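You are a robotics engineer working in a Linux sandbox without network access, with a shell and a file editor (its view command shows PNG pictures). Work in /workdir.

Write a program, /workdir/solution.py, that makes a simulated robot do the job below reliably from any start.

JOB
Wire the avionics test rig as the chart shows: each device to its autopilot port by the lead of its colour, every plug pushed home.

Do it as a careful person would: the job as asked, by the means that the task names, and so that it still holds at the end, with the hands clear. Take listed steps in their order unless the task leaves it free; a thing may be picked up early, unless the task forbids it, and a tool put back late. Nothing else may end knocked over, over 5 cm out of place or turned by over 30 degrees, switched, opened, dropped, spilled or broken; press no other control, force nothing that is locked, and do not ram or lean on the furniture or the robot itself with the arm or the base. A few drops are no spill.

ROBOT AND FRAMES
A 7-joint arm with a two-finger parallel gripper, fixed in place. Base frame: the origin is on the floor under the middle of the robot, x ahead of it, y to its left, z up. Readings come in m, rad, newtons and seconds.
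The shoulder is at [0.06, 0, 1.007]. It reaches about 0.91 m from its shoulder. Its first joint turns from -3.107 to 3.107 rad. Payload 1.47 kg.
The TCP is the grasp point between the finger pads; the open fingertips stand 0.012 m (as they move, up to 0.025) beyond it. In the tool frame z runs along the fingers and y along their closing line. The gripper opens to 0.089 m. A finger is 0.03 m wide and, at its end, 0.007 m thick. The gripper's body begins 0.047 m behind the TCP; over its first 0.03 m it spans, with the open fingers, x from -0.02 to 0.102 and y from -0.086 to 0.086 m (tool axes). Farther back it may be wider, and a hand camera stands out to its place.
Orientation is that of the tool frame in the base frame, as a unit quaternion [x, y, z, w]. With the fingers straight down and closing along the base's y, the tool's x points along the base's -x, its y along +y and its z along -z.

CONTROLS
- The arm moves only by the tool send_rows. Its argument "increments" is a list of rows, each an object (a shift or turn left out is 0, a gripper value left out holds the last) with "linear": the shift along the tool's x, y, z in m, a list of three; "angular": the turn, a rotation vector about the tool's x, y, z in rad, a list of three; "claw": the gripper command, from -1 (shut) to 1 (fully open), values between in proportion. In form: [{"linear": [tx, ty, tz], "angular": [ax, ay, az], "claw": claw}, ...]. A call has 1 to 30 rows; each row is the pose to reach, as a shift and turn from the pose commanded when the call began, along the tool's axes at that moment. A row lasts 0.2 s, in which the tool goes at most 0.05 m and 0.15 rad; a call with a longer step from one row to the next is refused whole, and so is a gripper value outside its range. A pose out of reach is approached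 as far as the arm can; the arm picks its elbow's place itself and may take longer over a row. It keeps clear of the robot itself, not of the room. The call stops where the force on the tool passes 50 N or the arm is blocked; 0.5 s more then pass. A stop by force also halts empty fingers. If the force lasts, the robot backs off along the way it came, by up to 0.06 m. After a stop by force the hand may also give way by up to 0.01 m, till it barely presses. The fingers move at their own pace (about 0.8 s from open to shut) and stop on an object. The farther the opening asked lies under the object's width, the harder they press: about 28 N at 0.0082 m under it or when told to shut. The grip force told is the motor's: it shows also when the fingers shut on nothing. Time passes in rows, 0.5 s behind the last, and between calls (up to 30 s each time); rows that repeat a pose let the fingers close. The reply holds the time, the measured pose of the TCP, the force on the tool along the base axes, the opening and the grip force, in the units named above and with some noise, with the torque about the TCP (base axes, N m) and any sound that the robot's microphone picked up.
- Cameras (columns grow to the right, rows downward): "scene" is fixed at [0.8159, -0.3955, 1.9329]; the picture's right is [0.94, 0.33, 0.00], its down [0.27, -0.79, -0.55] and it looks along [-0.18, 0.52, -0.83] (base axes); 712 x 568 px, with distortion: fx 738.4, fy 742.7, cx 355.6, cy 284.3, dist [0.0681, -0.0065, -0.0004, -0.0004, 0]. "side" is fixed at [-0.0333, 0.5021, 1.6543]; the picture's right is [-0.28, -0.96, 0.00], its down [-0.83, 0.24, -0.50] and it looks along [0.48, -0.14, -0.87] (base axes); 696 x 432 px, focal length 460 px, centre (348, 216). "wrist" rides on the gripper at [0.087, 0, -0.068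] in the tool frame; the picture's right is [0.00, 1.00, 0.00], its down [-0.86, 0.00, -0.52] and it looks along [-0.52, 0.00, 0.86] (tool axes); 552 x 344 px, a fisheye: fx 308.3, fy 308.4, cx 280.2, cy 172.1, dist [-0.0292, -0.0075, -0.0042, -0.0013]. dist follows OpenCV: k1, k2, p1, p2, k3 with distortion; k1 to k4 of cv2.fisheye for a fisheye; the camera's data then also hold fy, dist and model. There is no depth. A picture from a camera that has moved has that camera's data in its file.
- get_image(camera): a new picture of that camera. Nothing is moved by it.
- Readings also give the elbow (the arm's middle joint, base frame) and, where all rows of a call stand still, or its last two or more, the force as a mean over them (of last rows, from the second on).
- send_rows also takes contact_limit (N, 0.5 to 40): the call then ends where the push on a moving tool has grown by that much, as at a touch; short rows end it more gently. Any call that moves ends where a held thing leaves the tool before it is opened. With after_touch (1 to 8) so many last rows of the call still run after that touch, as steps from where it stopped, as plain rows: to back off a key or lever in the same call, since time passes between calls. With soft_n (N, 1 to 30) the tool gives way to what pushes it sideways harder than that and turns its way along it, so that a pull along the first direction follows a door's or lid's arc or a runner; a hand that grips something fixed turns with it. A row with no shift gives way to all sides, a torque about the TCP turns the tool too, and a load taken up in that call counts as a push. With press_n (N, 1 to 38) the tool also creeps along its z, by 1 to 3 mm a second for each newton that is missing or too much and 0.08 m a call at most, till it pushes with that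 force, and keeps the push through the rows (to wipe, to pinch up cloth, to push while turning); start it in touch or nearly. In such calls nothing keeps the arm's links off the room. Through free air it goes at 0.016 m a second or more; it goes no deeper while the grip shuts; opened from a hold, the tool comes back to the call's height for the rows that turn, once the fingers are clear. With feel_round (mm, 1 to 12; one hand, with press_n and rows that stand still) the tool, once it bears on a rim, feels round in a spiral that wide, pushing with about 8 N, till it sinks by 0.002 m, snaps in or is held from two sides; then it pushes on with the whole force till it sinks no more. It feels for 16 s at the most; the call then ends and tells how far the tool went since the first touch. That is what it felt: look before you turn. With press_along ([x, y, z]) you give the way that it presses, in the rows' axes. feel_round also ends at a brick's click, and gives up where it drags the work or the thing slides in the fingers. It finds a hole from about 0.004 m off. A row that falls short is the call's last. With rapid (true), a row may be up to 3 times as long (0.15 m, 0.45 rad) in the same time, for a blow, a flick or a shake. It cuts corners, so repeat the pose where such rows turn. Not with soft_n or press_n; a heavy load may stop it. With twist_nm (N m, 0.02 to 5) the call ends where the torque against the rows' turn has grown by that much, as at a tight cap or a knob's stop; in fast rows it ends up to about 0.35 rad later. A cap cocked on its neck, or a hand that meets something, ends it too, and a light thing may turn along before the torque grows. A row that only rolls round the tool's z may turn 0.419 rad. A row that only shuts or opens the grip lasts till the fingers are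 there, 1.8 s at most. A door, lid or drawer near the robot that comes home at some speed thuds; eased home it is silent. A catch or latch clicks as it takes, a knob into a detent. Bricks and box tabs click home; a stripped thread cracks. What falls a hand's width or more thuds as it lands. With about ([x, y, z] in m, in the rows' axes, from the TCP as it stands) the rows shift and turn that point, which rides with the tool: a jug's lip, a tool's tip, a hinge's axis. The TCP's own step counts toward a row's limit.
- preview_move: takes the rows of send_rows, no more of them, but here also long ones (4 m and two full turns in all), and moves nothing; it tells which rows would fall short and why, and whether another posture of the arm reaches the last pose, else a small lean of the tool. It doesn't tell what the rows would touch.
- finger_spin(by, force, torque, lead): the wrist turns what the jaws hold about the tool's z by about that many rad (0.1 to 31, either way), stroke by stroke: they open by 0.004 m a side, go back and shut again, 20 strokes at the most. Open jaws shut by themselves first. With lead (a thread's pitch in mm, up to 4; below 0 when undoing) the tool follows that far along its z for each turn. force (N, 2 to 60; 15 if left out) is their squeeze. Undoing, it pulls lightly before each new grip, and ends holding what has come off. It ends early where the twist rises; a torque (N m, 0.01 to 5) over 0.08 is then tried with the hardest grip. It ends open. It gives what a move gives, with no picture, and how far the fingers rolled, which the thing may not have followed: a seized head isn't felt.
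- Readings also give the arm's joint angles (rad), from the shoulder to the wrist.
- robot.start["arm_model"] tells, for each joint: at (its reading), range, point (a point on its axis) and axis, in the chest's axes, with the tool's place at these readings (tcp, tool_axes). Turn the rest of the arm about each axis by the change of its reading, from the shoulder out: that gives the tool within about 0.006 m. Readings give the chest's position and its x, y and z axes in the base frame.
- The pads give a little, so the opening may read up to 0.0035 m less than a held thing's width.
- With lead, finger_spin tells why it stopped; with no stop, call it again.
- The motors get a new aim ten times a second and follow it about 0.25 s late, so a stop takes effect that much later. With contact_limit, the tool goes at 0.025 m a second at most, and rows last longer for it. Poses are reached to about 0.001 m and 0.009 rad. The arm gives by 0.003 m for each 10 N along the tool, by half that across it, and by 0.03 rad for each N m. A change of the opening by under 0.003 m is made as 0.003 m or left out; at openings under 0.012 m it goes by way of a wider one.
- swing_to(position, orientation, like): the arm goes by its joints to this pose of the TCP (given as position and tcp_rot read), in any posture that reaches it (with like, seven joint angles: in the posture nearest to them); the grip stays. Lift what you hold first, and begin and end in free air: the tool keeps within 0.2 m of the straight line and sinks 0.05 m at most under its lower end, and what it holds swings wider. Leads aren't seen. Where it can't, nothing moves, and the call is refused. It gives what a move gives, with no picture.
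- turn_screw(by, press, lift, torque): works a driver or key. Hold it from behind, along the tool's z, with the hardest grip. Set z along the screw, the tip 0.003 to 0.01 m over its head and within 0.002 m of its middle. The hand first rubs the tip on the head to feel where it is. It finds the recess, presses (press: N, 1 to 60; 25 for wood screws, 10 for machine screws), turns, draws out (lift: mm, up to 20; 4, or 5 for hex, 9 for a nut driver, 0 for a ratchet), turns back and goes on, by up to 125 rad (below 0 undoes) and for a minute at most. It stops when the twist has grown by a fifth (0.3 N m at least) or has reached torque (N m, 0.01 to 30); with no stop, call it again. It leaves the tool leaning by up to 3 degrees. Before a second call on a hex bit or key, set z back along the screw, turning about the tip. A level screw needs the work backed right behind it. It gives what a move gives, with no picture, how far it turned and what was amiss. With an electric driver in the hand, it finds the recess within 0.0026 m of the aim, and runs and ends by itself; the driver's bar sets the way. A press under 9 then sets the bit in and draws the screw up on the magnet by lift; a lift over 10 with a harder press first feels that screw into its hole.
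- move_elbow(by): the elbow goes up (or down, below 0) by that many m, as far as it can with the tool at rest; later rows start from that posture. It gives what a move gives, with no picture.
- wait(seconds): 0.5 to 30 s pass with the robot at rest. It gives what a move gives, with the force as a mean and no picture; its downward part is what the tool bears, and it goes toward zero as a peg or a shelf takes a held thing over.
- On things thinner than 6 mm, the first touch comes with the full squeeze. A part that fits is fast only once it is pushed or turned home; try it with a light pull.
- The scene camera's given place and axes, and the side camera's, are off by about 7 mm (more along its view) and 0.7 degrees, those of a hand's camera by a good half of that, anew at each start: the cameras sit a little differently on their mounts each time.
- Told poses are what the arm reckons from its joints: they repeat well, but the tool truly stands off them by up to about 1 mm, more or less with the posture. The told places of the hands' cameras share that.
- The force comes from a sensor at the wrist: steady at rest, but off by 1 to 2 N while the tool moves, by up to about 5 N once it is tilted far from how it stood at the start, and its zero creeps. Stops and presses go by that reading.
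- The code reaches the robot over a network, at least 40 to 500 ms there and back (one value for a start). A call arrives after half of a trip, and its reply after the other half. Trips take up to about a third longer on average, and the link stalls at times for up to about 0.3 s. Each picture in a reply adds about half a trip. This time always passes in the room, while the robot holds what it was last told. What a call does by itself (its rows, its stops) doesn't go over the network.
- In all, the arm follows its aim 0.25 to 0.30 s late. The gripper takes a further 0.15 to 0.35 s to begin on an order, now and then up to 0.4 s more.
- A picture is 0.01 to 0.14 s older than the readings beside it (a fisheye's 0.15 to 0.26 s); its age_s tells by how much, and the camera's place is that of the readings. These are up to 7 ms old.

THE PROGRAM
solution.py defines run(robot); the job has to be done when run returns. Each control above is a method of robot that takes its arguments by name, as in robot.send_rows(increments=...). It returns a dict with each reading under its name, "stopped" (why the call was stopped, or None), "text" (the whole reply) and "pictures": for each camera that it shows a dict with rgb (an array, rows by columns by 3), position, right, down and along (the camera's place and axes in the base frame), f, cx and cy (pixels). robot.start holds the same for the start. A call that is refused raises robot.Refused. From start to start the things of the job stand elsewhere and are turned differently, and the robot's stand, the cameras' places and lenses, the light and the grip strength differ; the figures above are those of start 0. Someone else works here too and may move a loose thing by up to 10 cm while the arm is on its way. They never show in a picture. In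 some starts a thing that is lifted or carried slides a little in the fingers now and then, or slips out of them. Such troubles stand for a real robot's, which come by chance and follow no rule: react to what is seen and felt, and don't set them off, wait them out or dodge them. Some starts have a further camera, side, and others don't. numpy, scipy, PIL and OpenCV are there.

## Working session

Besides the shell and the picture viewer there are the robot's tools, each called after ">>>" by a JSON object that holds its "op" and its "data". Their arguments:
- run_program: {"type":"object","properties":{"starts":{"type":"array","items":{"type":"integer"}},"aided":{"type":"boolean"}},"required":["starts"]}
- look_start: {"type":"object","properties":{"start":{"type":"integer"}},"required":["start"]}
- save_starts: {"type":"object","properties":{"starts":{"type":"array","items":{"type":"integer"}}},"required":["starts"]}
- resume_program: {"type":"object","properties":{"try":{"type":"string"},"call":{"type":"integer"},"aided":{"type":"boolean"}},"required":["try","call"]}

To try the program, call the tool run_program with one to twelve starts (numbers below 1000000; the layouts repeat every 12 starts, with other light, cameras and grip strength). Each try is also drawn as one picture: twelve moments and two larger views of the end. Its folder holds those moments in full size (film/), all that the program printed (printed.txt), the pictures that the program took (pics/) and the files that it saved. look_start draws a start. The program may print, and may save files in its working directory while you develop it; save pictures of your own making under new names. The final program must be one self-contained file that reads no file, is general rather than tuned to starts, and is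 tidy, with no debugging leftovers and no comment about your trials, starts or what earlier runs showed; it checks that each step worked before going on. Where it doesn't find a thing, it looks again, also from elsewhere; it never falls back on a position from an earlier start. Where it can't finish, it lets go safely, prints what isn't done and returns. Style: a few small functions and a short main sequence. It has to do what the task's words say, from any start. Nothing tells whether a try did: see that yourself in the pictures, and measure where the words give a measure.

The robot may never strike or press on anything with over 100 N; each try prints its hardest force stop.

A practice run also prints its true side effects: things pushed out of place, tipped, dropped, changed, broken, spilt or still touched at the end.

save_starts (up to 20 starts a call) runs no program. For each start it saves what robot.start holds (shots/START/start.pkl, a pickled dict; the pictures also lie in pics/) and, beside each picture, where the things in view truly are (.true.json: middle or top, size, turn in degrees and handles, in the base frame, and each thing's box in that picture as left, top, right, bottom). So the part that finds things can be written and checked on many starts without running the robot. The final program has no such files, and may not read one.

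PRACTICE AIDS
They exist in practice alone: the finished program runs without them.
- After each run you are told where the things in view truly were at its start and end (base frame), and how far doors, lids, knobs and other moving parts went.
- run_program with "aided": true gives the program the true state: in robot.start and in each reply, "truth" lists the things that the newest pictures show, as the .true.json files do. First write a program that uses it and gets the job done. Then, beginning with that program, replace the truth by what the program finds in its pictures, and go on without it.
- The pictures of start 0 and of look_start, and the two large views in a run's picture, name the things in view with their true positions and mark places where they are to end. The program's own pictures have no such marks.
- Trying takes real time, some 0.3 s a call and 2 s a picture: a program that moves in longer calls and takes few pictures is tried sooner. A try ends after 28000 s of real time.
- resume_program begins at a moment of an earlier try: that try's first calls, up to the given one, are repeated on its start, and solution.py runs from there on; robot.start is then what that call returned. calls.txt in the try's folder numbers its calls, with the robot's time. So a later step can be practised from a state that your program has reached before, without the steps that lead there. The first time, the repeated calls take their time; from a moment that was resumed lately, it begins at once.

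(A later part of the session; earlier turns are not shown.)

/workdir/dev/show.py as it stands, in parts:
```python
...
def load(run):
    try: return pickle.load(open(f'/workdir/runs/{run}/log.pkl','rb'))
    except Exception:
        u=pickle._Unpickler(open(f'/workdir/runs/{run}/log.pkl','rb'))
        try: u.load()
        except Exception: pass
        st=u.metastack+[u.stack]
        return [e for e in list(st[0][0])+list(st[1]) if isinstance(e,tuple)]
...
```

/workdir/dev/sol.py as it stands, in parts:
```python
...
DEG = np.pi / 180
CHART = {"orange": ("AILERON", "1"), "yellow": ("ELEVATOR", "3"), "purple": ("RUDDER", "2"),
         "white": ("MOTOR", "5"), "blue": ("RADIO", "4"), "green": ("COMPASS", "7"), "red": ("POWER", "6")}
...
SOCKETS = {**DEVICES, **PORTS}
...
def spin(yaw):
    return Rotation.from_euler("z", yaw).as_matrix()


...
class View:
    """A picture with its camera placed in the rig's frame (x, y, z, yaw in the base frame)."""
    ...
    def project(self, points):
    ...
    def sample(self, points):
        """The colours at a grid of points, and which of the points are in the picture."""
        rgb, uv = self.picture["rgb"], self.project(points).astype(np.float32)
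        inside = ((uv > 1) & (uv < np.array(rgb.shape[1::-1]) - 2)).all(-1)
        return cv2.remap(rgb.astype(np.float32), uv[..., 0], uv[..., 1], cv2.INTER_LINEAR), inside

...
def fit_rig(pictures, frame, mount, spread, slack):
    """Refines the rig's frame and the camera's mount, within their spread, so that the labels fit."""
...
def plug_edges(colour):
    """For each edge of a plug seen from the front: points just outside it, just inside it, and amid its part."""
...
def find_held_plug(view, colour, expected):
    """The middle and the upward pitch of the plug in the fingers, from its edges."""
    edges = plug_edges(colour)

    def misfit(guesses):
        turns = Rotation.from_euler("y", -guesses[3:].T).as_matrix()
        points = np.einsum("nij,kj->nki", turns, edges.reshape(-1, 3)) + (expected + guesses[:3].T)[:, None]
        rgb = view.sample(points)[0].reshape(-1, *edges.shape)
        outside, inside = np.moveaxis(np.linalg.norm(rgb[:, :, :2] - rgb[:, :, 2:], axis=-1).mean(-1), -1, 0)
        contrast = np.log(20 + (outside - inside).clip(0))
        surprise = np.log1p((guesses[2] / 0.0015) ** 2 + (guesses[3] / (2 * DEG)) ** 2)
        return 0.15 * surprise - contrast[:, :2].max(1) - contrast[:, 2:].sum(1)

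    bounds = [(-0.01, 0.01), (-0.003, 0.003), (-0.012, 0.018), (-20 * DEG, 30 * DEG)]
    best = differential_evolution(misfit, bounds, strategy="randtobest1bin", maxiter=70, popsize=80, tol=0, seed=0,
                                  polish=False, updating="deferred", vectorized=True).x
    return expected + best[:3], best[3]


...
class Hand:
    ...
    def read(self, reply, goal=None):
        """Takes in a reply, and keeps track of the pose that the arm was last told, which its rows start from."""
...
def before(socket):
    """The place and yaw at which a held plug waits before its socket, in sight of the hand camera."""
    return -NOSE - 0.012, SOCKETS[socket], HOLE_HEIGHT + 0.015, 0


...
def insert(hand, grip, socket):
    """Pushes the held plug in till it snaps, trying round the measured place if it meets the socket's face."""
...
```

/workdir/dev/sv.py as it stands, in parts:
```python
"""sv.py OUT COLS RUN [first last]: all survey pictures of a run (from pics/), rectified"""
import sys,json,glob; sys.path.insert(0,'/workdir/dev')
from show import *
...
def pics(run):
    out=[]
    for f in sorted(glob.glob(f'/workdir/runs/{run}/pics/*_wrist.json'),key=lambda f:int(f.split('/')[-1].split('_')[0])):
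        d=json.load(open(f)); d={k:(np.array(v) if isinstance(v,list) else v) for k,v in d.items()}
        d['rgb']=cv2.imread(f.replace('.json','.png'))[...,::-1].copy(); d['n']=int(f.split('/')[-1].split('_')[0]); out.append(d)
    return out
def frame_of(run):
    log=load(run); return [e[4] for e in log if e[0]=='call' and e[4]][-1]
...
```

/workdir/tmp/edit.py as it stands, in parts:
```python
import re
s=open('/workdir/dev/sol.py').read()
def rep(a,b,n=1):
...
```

View /workdir/tmp/a.png

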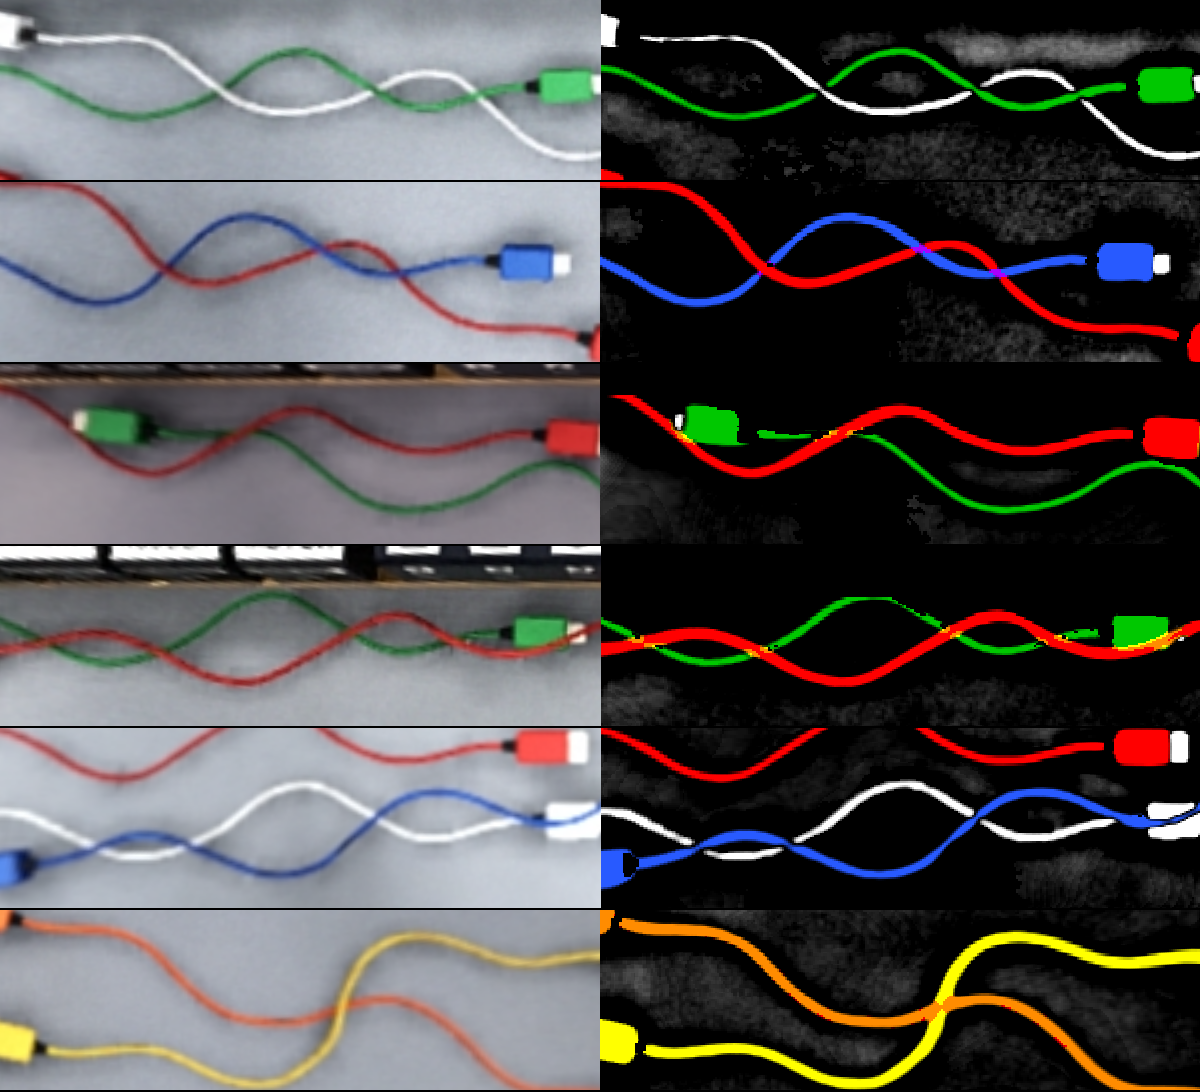

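```bash
cd /workdir; cat > dev/hp.py <<'E'
"""hp.py OUT RUN... : in-hand pictures with the camera near sockets MOTOR or 5"""
import sys; sys.path.insert(0,'/workdir/dev')
from sv import *
ims=[]
for run in sys.argv[2:]:
    fr,mo=frame_of(run)
    for p in pics(run):
        v=View(p,fr,mo)
        if p['n']>60 and v.place[2]<0.16 and v.place[0]<-0.1 and abs(v.axes[1,0]+1)<0.001 and min(abs(v.place[1]-0.165),abs(v.place[1]+0.036))<0.012:
            im=cv2.resize(p['rgb'][70:250,200:360],None,fx=2,fy=2,interpolation=cv2.INTER_CUBIC); cv2.putText(im,'%s:%d'%(run[-2:],p['n']),(3,14),0,0.5,(255,0,255),1); ims.append(im); print(run,p['n'],v.place.round(4))
while len(ims)%4: ims.append(ims[0]*0)
cv2.imwrite(sys.argv[1],np.vstack([np.hstack(ims[i:i+4]) for i in range(0,len(ims),4)])[...,::-1])
E
python dev/hp.py tmp/a.png 012_start22 012_start23
```

```text
Traceback (most recent call last):
  File "/workdir/dev/hp.py", line 12, in <module>
    cv2.imwrite(sys.argv[1],np.vstack([np.hstack(ims[i:i+4]) for i in range(0,len(ims),4)])[...,::-1])
                            ~~~~~~~~~^^^^^^^^^^^^^^^^^^^^^^^^^^^^^^^^^^^^^^^^^^^^^^^^^^^^^^
ValueError: need at least one array to concatenate
```

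View /workdir/tmp/a.png

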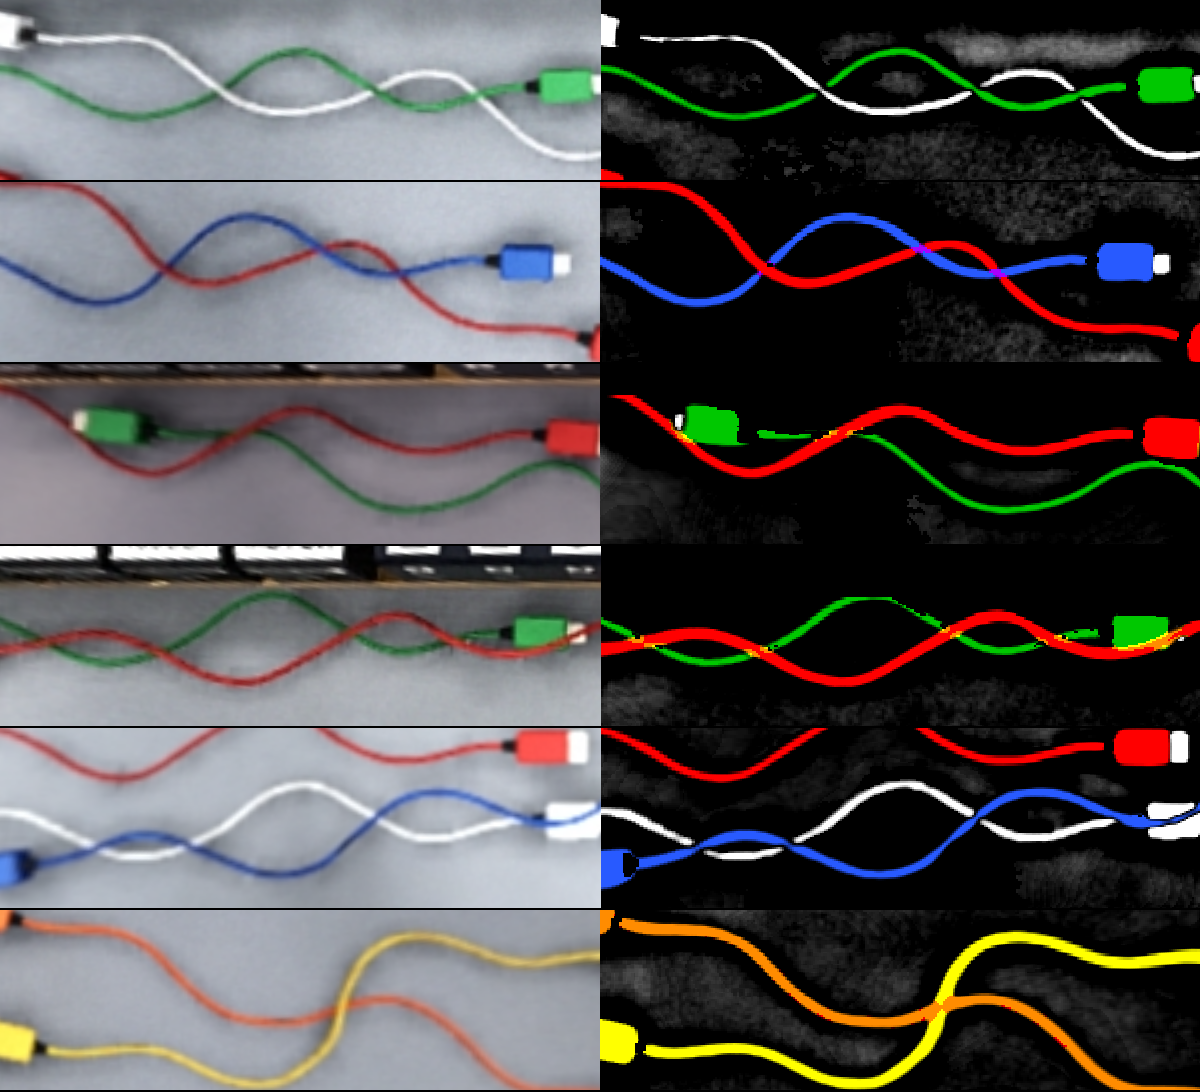

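```bash
cd /workdir; sed -i 's/v.place\[0\]<-0.1/v.place[0]>0.0/; s/abs(v.axes\[1,0\]+1)<0.001/abs(v.axes[1,0]+1)<0.001/' dev/hp.py; python dev/hp.py tmp/c.png 012_start22 012_start23
```

```text
012_start22 336 [ 0.0358 -0.0341  0.1539]
012_start22 355 [0.0356 0.1657 0.1536]
012_start22 361 [0.0357 0.1661 0.1544]
012_start22 381 [0.0297 0.1661 0.154 ]
012_start23 331 [ 0.0402 -0.0343  0.1457]
012_start23 338 [ 0.0406 -0.0352  0.1453]
012_start23 417 [ 0.0339 -0.0342  0.1465]
012_start23 429 [ 0.0454 -0.0335  0.1536]
012_start23 449 [ 0.022  -0.0346  0.1571]
012_start23 468 [0.041  0.1665 0.145 ]
```

View /workdir/tmp/c.png

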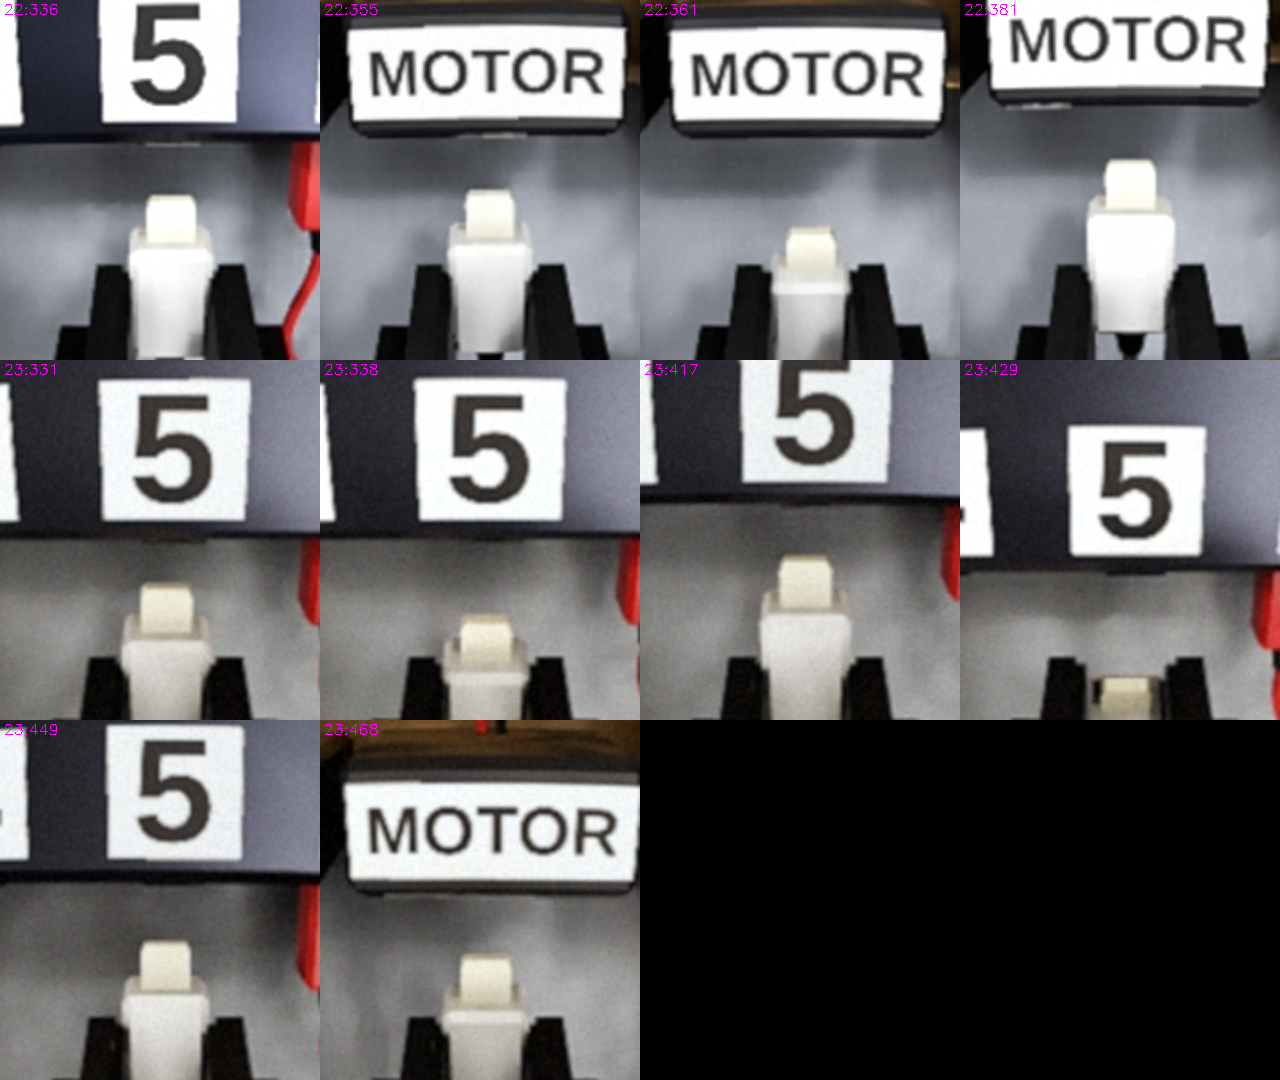

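```bash
cd /workdir; cat > dev/hf.py <<'E'
"""hf.py OUT RUN:N:SOCKET:colour ... : in-hand fit with overlay"""
import sys; sys.path.insert(0,'/workdir/dev')
from sv import *
ims=[]
for a in sys.argv[2:]:
    run,n,sock,col=a.split(':'); fr,mo=frame_of(run)
    p=[p for p in pics(run) if p['n']==int(n)][0]; v=View(p,fr,mo); ex=np.array(before(sock)[:3])
    mid,pitch=find_held_plug(v,col,ex)
    f2,_=fit_rig([p],fr,mo,np.r_[[0.002]*3,[1e-6]*7],0.004)
    print(a,((mid-ex)*1e3).round(1),round(pitch/DEG,1),'mouth',(spin(-fr[3])@(f2-fr)[:3]*1e3).round(2))
    pts=Rotation.from_euler('y',-pitch).apply(plug_edges(col)[:,:2].mean(1).reshape(-1,3))+mid
    S=4; x0,y0=235,140
    im=cv2.resize(p['rgb'][y0:y0+150,x0:x0+90],None,fx=S,fy=S,interpolation=cv2.INTER_CUBIC)
    for u in v.project(pts): cv2.circle(im,tuple(int(round(c)) for c in (u-(x0,y0)+0.5)*S-0.5),1,(255,0,0),-1)
    cv2.putText(im,'%s:%s'%(run[-2:],n),(3,14),0,0.5,(255,0,255),1); ims.append(im)
while len(ims)%4: ims.append(ims[0]*0)
cv2.imwrite(sys.argv[1],np.vstack([np.hstack(ims[i:i+4]) for i in range(0,len(ims),4)])[...,::-1])
E
python dev/hf.py tmp/c.png 012_start22:355:MOTOR:white 012_start23:331:5:white 012_start23:417:5:white 012_start23:449:5:white 012_start22:336:5:white 012_start22:381:MOTOR:white 012_start23:468:MOTOR:white
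```

```text
012_start22:355:MOTOR:white [ 1.6 -0.8  2. ] 0.9 mouth [-0.3  -0.38  0.35]
012_start23:331:5:white [2.9 1.1 2.3] 2.1 mouth [-0.22 -0.09  0.07]
012_start23:417:5:white [2.1 1.3 2.8] 2.0 mouth [-0.44 -0.13  0.15]
012_start23:449:5:white [0.9 1.4 0.7] 0.3 mouth [-0.07 -0.15  0.3 ]
012_start22:336:5:white [ 0.9 -0.5  2.3] 0.1 mouth [-0.46 -0.15  0.24]
012_start22:381:MOTOR:white [ 1.5 -0.7  2.2] -1.6 mouth [-0.26 -0.4   0.44]
012_start23:468:MOTOR:white [-0.2  1.2  0.3] 0.4 mouth [-0.23  0.06  0.26]
```

View /workdir/tmp/c.png

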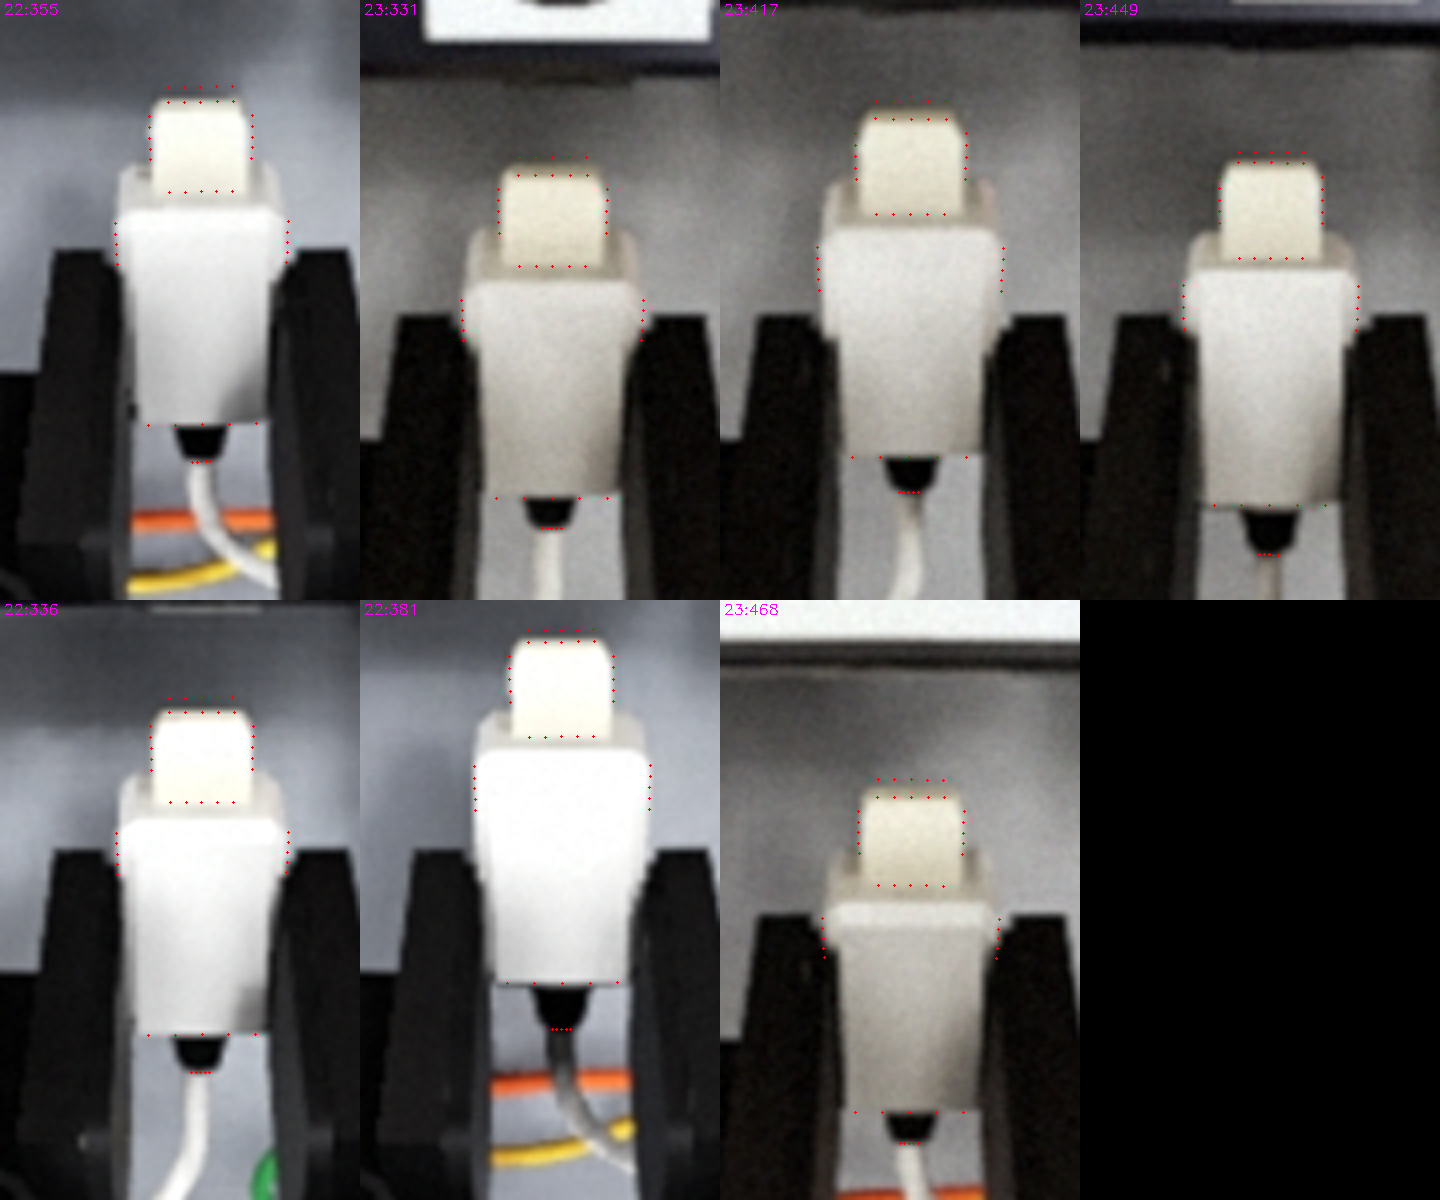

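```bash
cd /workdir; cat dev/t20.py; cat dev/mkhand.py; python - <<'E'
import re,numpy as np
rows={}
for l in open('/workdir/tmp/all.txt'):
    if l.startswith('==='): run=l.split()[1]; continue
    m=re.search(r' (\w)\(.*? h([-\d.]+),([-\d.]+),([-\d.]+) p(-?\d+)',l)
    if m and run.startswith('012'): rows.setdefault(m[1],[]).append((float(m[4]),int(m[5]),len(re.findall(r' h-?\d',l))))
for c,r in rows.items(): print(c,len(r),'z med %.1f'%np.median([x[0] for x in r]),' '.join('%.1f/%d%s'%(x[0],x[1],'*'*(x[2]-1)) for x in r))
E
```

```text
import sys,time; sys.path.insert(0,'/workdir/dev')
from t14 import *
from t15 import truth
err=[];bad=[]
for d in D[int(sys.argv[1])::2]:
    t0=time.time(); m,p=find_held_plug(d['view'],d['grip']['plug']['colour'],d['exp'][:3]); dt=time.time()-t0
    tp=truth(d)[3]/DEG if d['truth'] else 0
    if abs(p/DEG-tp)>2.5 or abs(tp)>2: bad.append('%s %s %.0f/%.0f z%.1f'%(d['name'],d['grip']['plug']['colour'][0],p/DEG,tp,(m[2]-truth(d)[2] if d['truth'] else m[2]-d['exp'][2])*1e3))
    elif tp==0: err.append(np.r_[(m-d['exp'][:3])*1e3,p/DEG-tp])
print(np.round(np.median(err,0),2),np.round(np.std(err,0),2),bad,dt)
"""collects standoff pictures with truth -> tmp/hand.pkl"""
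import sys; sys.path.insert(0,'/workdir/dev')
from t13 import *
D=[]
for run in ['010_start%d'%s for s in (0,3,4,5,6,7,8,9,10,11)]+sys.argv[1:]:
    log=load(run)
    for d in inserts(log):
        c=next(c for c in d['calls'] if c[1]=='get_image'); prev=[e for e in log if e[0]=='call' and e[5]<c[5] and 'position' in e[3]][-1]
        col=d['grip']['plug']['colour']
        D.append(dict(name='%s:%d'%(run[-7:],c[5]),pic=c[3]['pictures']['wrist'],frame=c[4][0],mount=c[4][1],reply={k:v for k,v in prev[3].items() if k!='truth'},
             grip=d['grip'],socket=d['socket'],truth=near(c[3].get('truth'),col,np.array(prev[3]['position'])),first=len(d['pushes'])==1,ok=d['ok'],
             pushes=[(p[2]['contact_limit'],round(rigpose(p[3],p[4][0])[0])) for p in d['pushes']]))
pickle.dump(D,open('/workdir/tmp/hand.pkl','wb')); print(len(D))
y 20 z med 0.1 -0.2/0 0.5/0 -0.3/0 0.4/1 0.1/0 -1.6/1 0.1/0 -0.2/0 -0.0/0 -0.7/0 0.8/0 0.4/1 0.2/0 -0.2/0 -0.0/0 0.7/0 0.3/0 -0.6/1 0.4/1 1.1/1
g 22 z med 0.1 -1.3/-1 -0.7/0 0.7/0 -0.3/0 1.2/-1 0.1/0 -0.0/0 0.3/0 0.8/-1 0.1/-3 -2.0/4 0.5/-3 -0.1/0 0.5/-2 -0.1/-1 -0.0/-1 0.5/0 2.3/-11 -0.8/0 -0.6/0 0.6/0 -1.0/0
r 19 z med -0.7 -0.9/0 -0.9/-1 -1.0/-1 -1.2/0 -1.3/-1 -1.5/1 3.4/-12 -1.9/0 2.6/-12 0.1/0 0.6/0 -0.9/0 -0.4/0 0.4/0 1.5/-6 -0.6/0 -1.2/-1 -0.7/0 -0.5/0
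o 13 z med -0.3 -1.1/0 -0.2/0 -0.0/0 -0.2/0 -0.3/2 -0.4/0 -0.6/-1 -0.2/0 -0.4/0 -1.0/0 -0.2/0 -0.3/1 -0.6/0
w 10 z med 0.5 1.6/1 -0.1/0 1.0/1 0.7/0 0.5/0 0.4/1 -0.7/3 -1.1/3 -0.8/-2 0.5/0
b 12 z med -0.1 -1.3/0 -0.6/0 0.7/0 -0.7/0 -0.4/-1 -0.1/0 -0.1/1 -0.1/-1 -0.5/0 0.2/0 0.3/0 0.1/0
p 8 z med -0.6 -0.9/0 -0.6/0 -0.6/0 0.3/1 -1.5/3 0.0/0 -0.8/0 0.4/-1
```

```bash
cd /workdir; cat dev/t14.py | head -30; sed -n 1,14p dev/t15.py; cat dev/t13.py | head -40
```

```text
import sys,time; sys.path.insert(0,'/workdir/dev')
from show import *
from scipy.optimize import differential_evolution
D=pickle.load(open('/workdir/tmp/hand.pkl','rb'))
def prep(d):
    fr,_=fit_rig([d['pic']],d['frame'],d['mount'],np.r_[[0.002]*3,[1e-6]*7],0.004)
    d['local']=fr; d['view']=View(d['pic'],d['frame'],d['mount'])
    g=d['grip']; grip=Grip(Plug(**g['plug']),g['pose'])
    pose=rigpose(d['reply'],d['frame'])*[1e-3,1e-3,1e-3,DEG,DEG]
    d['exp']=np.array(carried(grip,pose)); d['pose']=pose
for d in D: prep(d)
if __name__=='__main__':
    # rectify onto planes through the plug to read dimensions off level plugs
    ims=[]
    for col in ('blue','red'):
      for w in (0.0022,0.0065):
        acc=[]
        for d in D:
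            if d['grip']['plug']['colour']==col and d['name'][:7] in('_start7',) and d['first']:
                pts=grid(np.arange(0.028,-0.024,-0.0001),np.arange(0.012,-0.012,-0.0001),w)+d['exp'][:3]
                im=np.ascontiguousarray(np.uint8(d['view'].sample(pts)[0]))
                for k in range(-20,28,5): cv2.line(im,(0,280-10*k),(12,280-10*k),(255,255,0),1)
                for k in range(-10,11,5): cv2.line(im,(120-10*k,0),(120-10*k,12),(255,255,0),1)
                ims.append(im); break
    cv2.imwrite('tmp/a.png',np.hstack(ims)[...,::-1])
import sys,time; sys.path.insert(0,'/workdir/dev')
from t14 import *
from scipy.optimize import minimize
def edges(P,red):
    b,h=(P['rb'],P['rh']) if red else (P['b'],P['h']); T=P['rT'] if red else P['T']
    E=[((T,-3,h),(T,3,h),(1,0,0)),((13,-3,h),(13,3,h),(1,0,0)),((P['rear'],-5,6.5),(P['rear'],5,6.5),(1,0,0)),((P['rel'],-1,1),(P['rel'],1,1),(1,0,0))]
    for s in (1,-1): E+=[((17,s*b,h),(21,s*b,h),(0,1,0)),((7,s*P['W'],5),(11.5,s*P['W'],5),(0,1,0))]
    pts=np.array([np.linspace(a,b_,5) for a,b_,n in E]); n=np.array([e[2] for e in E])[:,None]
    return np.stack([pts+0.4*n,pts-0.4*n])/1000
def scores(view,E,poses):
    poses=np.atleast_2d(poses)
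    R=Rotation.from_euler('y',-poses[:,3:]).as_matrix()
    pts=np.einsum('nij,kj->nki',R,E.reshape(-1,3))+poses[:,None,:3]
    rgb=view.sample(pts)[0].reshape(len(poses),*E.shape)
import sys; sys.path.insert(0,'/workdir/dev')
from ins import *
def near(tr,colour,p):
    c=[t for t in tr or [] if t['name']==colour+' plug']
    if not c: return None
    t=min(c,key=lambda t:np.linalg.norm(np.array(t['centre'][:2])-p[:2]))
    return t if np.linalg.norm(np.array(t['centre'][:2])-p[:2])<0.04 else None
if __name__=='__main__':
  for s in (0,3,4,5,6,7,8,9,10,11):
    log=load('010_start%d'%s); print('==',s)
    for d in inserts(log):
        col=d['grip']['plug']['colour']
        if col in('red','green'): continue
        c=d['calls'][0]; n=c[5]
        prev=[e for e in log[:d['i']] if e[0]=='call']
        hov=[e for e in prev if e[1]=='get_image'][-1]; fr=c[4][0]
        pl=d['grip']['plug']; p0=fr[:3]+spin(fr[3])@[pl['x'],pl['y'],0]
        t0=near(hov[3].get('truth'),col,p0); t1=near(c[3].get('truth'),col,np.array(prev[-1][3]['position']))
        tcp=rigpose(prev[-1][3],fr)
        if t1:
            q=1e3*spin(-fr[3])@(np.array(t1['centre'])-fr[:3])
            print(n,d['socket'][:5],t0 and t0['tilt'],t1['tilt'],'tilt%.0f'%tcp[4],'q',np.round(q-[0,SOCKETS[d['socket']]*1e3,0],1),'yaw%.0f'%(t1['yaw']+90-fr[3]/DEG),[(p[2]['contact_limit'],round(rigpose(p[3],p[4][0])[0])) for p in d['pushes']][:3],'' if d['ok'] else 'FAIL', 'truth' in prev[-1][3], '%.0fs'%(prev[-1][3]['time_s']-prev[-2][3]['time_s']))
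```

```bash
cd /workdir; cat > dev/mkhand2.py <<'E'
import sys; sys.path.insert(0,'/workdir/dev')
from sv import *
D=[]
for run in sys.argv[2:]:
    fr,mo=frame_of(run); last=-99
    for p in pics(run):
        v=View(p,fr,mo); v0=View(p,fr)
        s=min(SOCKETS,key=lambda s:abs(v0.place[1]-SOCKETS[s]))
        if p['n']>45 and v.place[2]<0.175 and v.place[0]>-0.01 and abs(v0.axes[1,0]+1)<0.0003 and abs(v0.place[1]-SOCKETS[s])<0.003:
            col=[c for c in CHART if s in CHART[c]][0]
            if D and p['n']-last<13: D[-1]['missed']=True
            D.append(dict(name='%s:%d'%(run[-2:],p['n']),pic=p,frame=fr,mount=mo,socket=s,colour=col,first=p['n']-last>=13,missed=False)); last=p['n']
pickle.dump(D,open(sys.argv[1],'wb')); print(len(D),[ (d['name'],d['socket']) for d in D if d['missed']])
E
python dev/mkhand2.py tmp/hand2.pkl $(ls runs | grep ^012_)
cat > dev/t22.py <<'E'
import sys,time; sys.path.insert(0,'/workdir/dev')
from show import *
import sol
D=[d for d in pickle.load(open('/workdir/tmp/hand2.pkl','rb')) if d['first']]
g=float(sys.argv[1]); rows={}
for d in D:
    p=dict(d['pic']); p['rgb']=np.float32(255*(p['rgb']/255.)**g)
    ex=np.array(before(d['socket'])[:3]); m,pi=find_held_plug(View(p,d['frame'],d['mount']),d['colour'],ex)
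    rows.setdefault(d['colour'],[]).append(((m-ex)[2]*1e3,pi/DEG,(m-ex)[2]*1e3+22*np.sin(pi)))
for c,r in rows.items():
    r=np.array(r); k=r[abs(r[:,1])<4]; print(g,c,len(k),len(r),'med',np.median(k,0).round(2),'std',k.std(0).round(2),'tip range',k[:,2].min().round(1),k[:,2].max().round(1))
E
(python dev/t22.py 1 > tmp/g1.txt &  python dev/t22.py 2.2 > tmp/g2.txt; wait); cat tmp/g1.txt tmp/g2.txt
```

```text
175 [('22:355', 'MOTOR'), ('23:331', '5'), ('23:417', '5')]
1.0 yellow 24 24 med [ 0.01  0.22 -0.01] std [0.72 0.59 0.78] tip range -2.0 1.6
1.0 green 21 23 med [ 0.07 -0.23 -0.22] std [0.81 0.89 0.78] tip range -2.6 1.0
1.0 red 20 24 med [-0.86 -0.28 -0.94] std [0.82 0.95 0.87] tip range -2.2 1.0
1.0 orange 24 24 med [-0.23 -0.01 -0.15] std [0.35 0.56 0.38] tip range -0.8 0.6
1.0 white 27 27 med [0.58 0.53 0.61] std [1.15 1.22 1.2 ] tip range -1.6 3.5
1.0 blue 24 26 med [-0.23 -0.01 -0.19] std [0.54 0.57 0.64] tip range -1.1 2.1
1.0 purple 24 24 med [-0.22 -0.02 -0.28] std [0.58 0.72 0.53] tip range -1.0 1.5
2.2 yellow 24 24 med [ 0.35 -0.19  0.17] std [0.77 0.78 0.96] tip range -1.2 2.5
2.2 green 22 23 med [-0.03 -0.8  -0.32] std [0.67 1.16 0.53] tip range -1.4 0.4
2.2 red 20 24 med [-0.31 -0.35 -0.69] std [0.65 0.94 0.61] tip range -2.3 0.9
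2.2 orange 24 24 med [ 0.13 -0.51  0.  ] std [0.62 0.55 0.69] tip range -2.1 1.4
2.2 white 27 27 med [-0.08 -0.14 -0.09] std [1.01 1.17 1.06] tip range -1.8 3.3
2.2 blue 24 26 med [-0.17 -0.88 -0.37] std [0.44 0.61 0.47] tip range -1.4 0.6
2.2 purple 24 24 med [-0.22 -0.79 -0.4 ] std [0.67 0.83 0.64] tip range -1.7 0.7
```

```bash
cd /workdir; cat > dev/t23.py <<'E'
import sys,time; sys.path.insert(0,'/workdir/dev')
from show import *
def fit(view,colour,expected,flat):
    edges = plug_edges(colour)
    def misfit(guesses):
        turns = Rotation.from_euler("y", -guesses[3:].T).as_matrix()
        points = np.einsum("nij,kj->nki", turns, edges.reshape(-1, 3)) + (expected + guesses[:3].T)[:, None]
        rgb = view.sample(points)[0].reshape(-1, *edges.shape)
        outside, inside = np.moveaxis(np.linalg.norm(rgb[:, :, :2] - rgb[:, :, 2:], axis=-1).mean(-1), -1, 0)
        contrast = np.log(20 + (outside - inside).clip(0))
        return - contrast[:, :2].max(1) - contrast[:, 2:].sum(1)
    bounds = [(-0.01, 0.01), (-0.003, 0.003)]+([(-0.012, 0.018), (-20 * DEG, 30 * DEG)] if not flat else [(-1e-5,1e-5),(-1e-4,1e-4)])
    r = differential_evolution(misfit, bounds, strategy="randtobest1bin", maxiter=70 if not flat else 25, popsize=80 if not flat else 30, tol=0, seed=0, polish=False, updating="deferred", vectorized=True)
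    return r.x,r.fun
D=pickle.load(open('/workdir/tmp/hand2.pkl','rb')); out=[]
for d in D[int(sys.argv[1])::2]:
    ex=np.array(before(d['socket'])[:3]); v=View(d['pic'],d['frame'],d['mount'])
    x1,f1=fit(v,d['colour'],ex,False); x0,f0=fit(v,d['colour'],ex,True)
    out.append((f0-f1,d['name'],d['colour'],x1[2]*1e3,x1[3]/DEG,x1[2]*1e3+22*np.sin(x1[3]),d['missed'],d['first']))
pickle.dump(out,open('/workdir/tmp/t23_%s.pkl'%sys.argv[1],'wb'))
E
(python dev/t23.py 0 & python dev/t23.py 1; wait); python - <<'E'
import pickle
o=sorted(pickle.load(open('/workdir/tmp/t23_0.pkl','rb'))+pickle.load(open('/workdir/tmp/t23_1.pkl','rb')),reverse=True)
for r in o:
    if r[0]>0.22 or abs(r[5])>2: print('%.2f %s %s z%.1f p%.1f tip%.1f'%r[:6],'MISSED'*r[6],'' if r[7] else 'second')
E
```

```text
3.32 23:429 white z-7.8 p23.6 tip1.0  second
2.98 21:247 red z0.2 p-5.8 tip-2.0  
2.65 17:288 white z-1.6 p3.5 tip-0.2  
2.65 21:147 green z1.7 p-11.0 tip-2.5  
2.63 16:225 red z2.9 p-12.0 tip-1.7  
2.49 17:208 red z2.3 p-11.7 tip-2.2  
2.49 20:527 blue z3.7 p7.8 tip6.7  
2.39 14:365 red z0.9 p-3.3 tip-0.4  
2.37 15:229 red z2.8 p-19.9 tip-4.7  
2.25 17:57 green z-2.0 p4.3 tip-0.3  
2.12 14:318 blue z2.1 p-7.2 tip-0.7  
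2.08 22:361 white z-3.0 p1.5 tip-2.4  second
2.07 23:338 white z-1.5 p5.3 tip0.5  second
1.95 22:381 white z2.5 p-1.4 tip2.0  
1.90 17:269 white z-2.3 p3.5 tip-1.0  
1.87 16:372 purple z-1.8 p2.6 tip-0.8  
1.62 16:142 green z0.3 p-2.9 tip-0.8  
1.49 17:95 green z0.8 p-2.5 tip-0.2  
1.42 18:163 green z0.8 p-2.0 tip0.1  
1.34 14:384 red z-0.8 p2.0 tip-0.0  
1.34 15:305 white z-0.8 p3.2 tip0.4  
1.27 16:164 red z-1.7 p0.9 tip-1.3  
1.04 20:72 red z-2.0 p-0.4 tip-2.2  
0.91 15:118 yellow z-2.8 p1.1 tip-2.4  
0.87 17:350 blue z-0.4 p1.7 tip0.2  
0.86 22:336 white z2.7 p0.5 tip2.8  
0.73 21:384 purple z0.0 p-1.5 tip-0.5  
0.69 14:423 purple z1.8 p0.8 tip2.1  
0.68 14:94 green z0.7 p-0.6 tip0.5  
0.68 23:417 white z3.3 p2.6 tip4.2 MISSED 
0.65 22:355 white z2.8 p1.8 tip3.5 MISSED 
0.54 17:159 red z-2.6 p-0.9 tip-2.9  
0.53 12:145 green z-2.5 p-1.5 tip-3.0  
0.51 23:331 white z2.6 p2.2 tip3.4 MISSED 
0.51 12:384 purple z-1.3 p-0.3 tip-1.5  
0.47 15:253 orange z0.8 p-1.3 tip0.3  
0.47 18:426 white z2.8 p1.7 tip3.4  
0.45 19:164 yellow z1.4 p2.3 tip2.3  
0.42 18:189 yellow z0.5 p1.6 tip1.1  
0.42 12:345 blue z-2.0 p-1.1 tip-2.4  
0.42 23:101 green z-2.6 p-0.3 tip-2.7  
0.41 19:360 purple z-1.3 p0.0 tip-1.3  
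0.40 20:186 green z-0.3 p-1.2 tip-0.7  
0.40 20:282 white z-1.3 p-1.8 tip-2.0  
0.39 22:80 red z-1.3 p-0.2 tip-1.4  
0.38 14:257 white z0.9 p-0.7 tip0.6  
0.37 12:226 red z-1.7 p-1.1 tip-2.1  
0.36 13:186 red z-2.3 p-1.7 tip-2.9  
0.34 18:135 yellow z2.2 p1.7 tip2.8  
0.33 22:140 red z-1.5 p-1.8 tip-2.2  
0.33 19:517 white z1.1 p1.5 tip1.6  
0.31 16:252 orange z0.2 p2.0 tip0.9  
0.30 15:142 red z-1.1 p-1.5 tip-1.7  
0.30 12:305 white z2.1 p2.0 tip2.8  
0.28 18:446 white z1.7 p1.5 tip2.3  
0.27 12:200 red z-0.9 p-0.6 tip-1.2  
0.27 19:287 orange z-0.8 p0.3 tip-0.6  
0.26 20:321 blue z-1.6 p-0.8 tip-2.0  
0.26 18:388 red z-0.4 p-1.5 tip-0.9  
0.24 15:96 green z1.0 p-0.1 tip1.0  
0.24 17:329 purple z0.3 p-1.1 tip-0.1  
0.23 14:189 white z-1.2 p-0.9 tip-1.6  
0.23 12:87 yellow z-0.5 p0.8 tip-0.2  
0.22 15:383 blue z-1.6 p-2.1 tip-2.4  
0.22 22:461 blue z-2.3 p-1.5 tip-2.9  
0.22 14:278 blue z2.3 p2.0 tip3.0  
0.21 13:298 white z1.8 p1.3 tip2.3  
0.17 20:261 orange z-1.8 p-1.8 tip-2.5  
0.16 13:260 yellow z1.4 p1.6 tip2.0  
0.15 20:131 red z-1.9 p-1.3 tip-2.4  
0.11 22:304 yellow z2.0 p0.0 tip2.0  
0.09 20:594 purple z-1.6 p-1.2 tip-2.0  
0.09 14:298 blue z-2.0 p-1.6 tip-2.7  
```

```bash
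cd /workdir; cp dev/sol.py dev/sol_v4.py; python - <<'E'
s=open('dev/sol.py').read()
def rep(a,b):
    global s
    assert s.count(a)==1,(s.count(a),a); s=s.replace(a,b)
rep('''        surprise = np.log1p((guesses[2] / 0.0015) ** 2 + (guesses[3] / (2 * DEG)) ** 2)
        return 0.15 * surprise - contrast[:, :2].max(1) - contrast[:, 2:].sum(1)
''','''        level = 1 / (1 + (guesses[2] / 0.0012) ** 2 + (guesses[3] / (1.5 * DEG)) ** 2)
        return -level - contrast[:, :2].max(1) - contrast[:, 2:].sum(1)
''')
rep('''"""The middle and the upward pitch of the plug in the fingers, from its edges."""''','''"""The middle and the upward pitch of the plug in the fingers, from its edges; in doubt, it is held level."""''')
open('dev/sol.py','w').write(s)
E
(python dev/t22.py 1 > tmp/g1.txt &  (python dev/t20.py 0; python dev/t20.py 1) > tmp/g2.txt; wait); cat tmp/g1.txt tmp/g2.txt
```

```text
1.0 yellow 24 24 med [-0.04  0.09  0.01] std [0.51 0.3  0.41] tip range -2.0 0.2
1.0 green 21 23 med [ 0.01 -0.04 -0.03] std [0.29 0.71 0.15] tip range -0.3 0.4
1.0 red 20 24 med [-0.18  0.01 -0.2 ] std [0.47 0.76 0.37] tip range -1.7 0.1
1.0 orange 24 24 med [-0.07  0.03 -0.03] std [0.12 0.18 0.08] tip range -0.2 0.1
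1.0 white 27 27 med [0.03 0.08 0.12] std [0.59 1.06 0.32] tip range -0.2 1.6
1.0 blue 24 26 med [-0.05  0.03 -0.03] std [0.13 0.18 0.1 ] tip range -0.3 0.2
1.0 purple 24 24 med [-0.05 -0.02 -0.05] std [0.37 0.57 0.18] tip range -0.6 0.4
[ 0.   -0.11  0.04  0.  ] [1.53 0.84 0.36 0.49] ['_start0:147 o 1/3 z-2.4', '_start3:40 g 5/0 z1.0', '_start3:150 o 14/13 z1.2', '_start4:164 r -10/0 z2.7', '_start4:235 o 23/22 z-0.4', '_start4:364 o 20/17 z-0.6', '_start5:154 r -12/0 z3.8', '_start5:276 p -1/-4 z-1.9', '_start9:83 g -9/0 z1.7', '_start9:206 b 7/6 z-1.3', 'start10:174 y 11/10 z-2.4'] 0.7432825565338135
[ 0.24  0.04  0.11 -0.03] [1.67 0.87 0.18 0.2 ] ['_start3:108 o 3/3 z1.5', '_start4:185 o 19/20 z-0.5', '_start4:326 o 14/14 z-1.7', '_start9:135 b 9/7 z-1.0', '_start9:235 r -6/0 z1.3', 'start10:114 r -9/0 z2.7', 'start10:277 y -4/-5 z-0.5'] 0.7306118011474609
```

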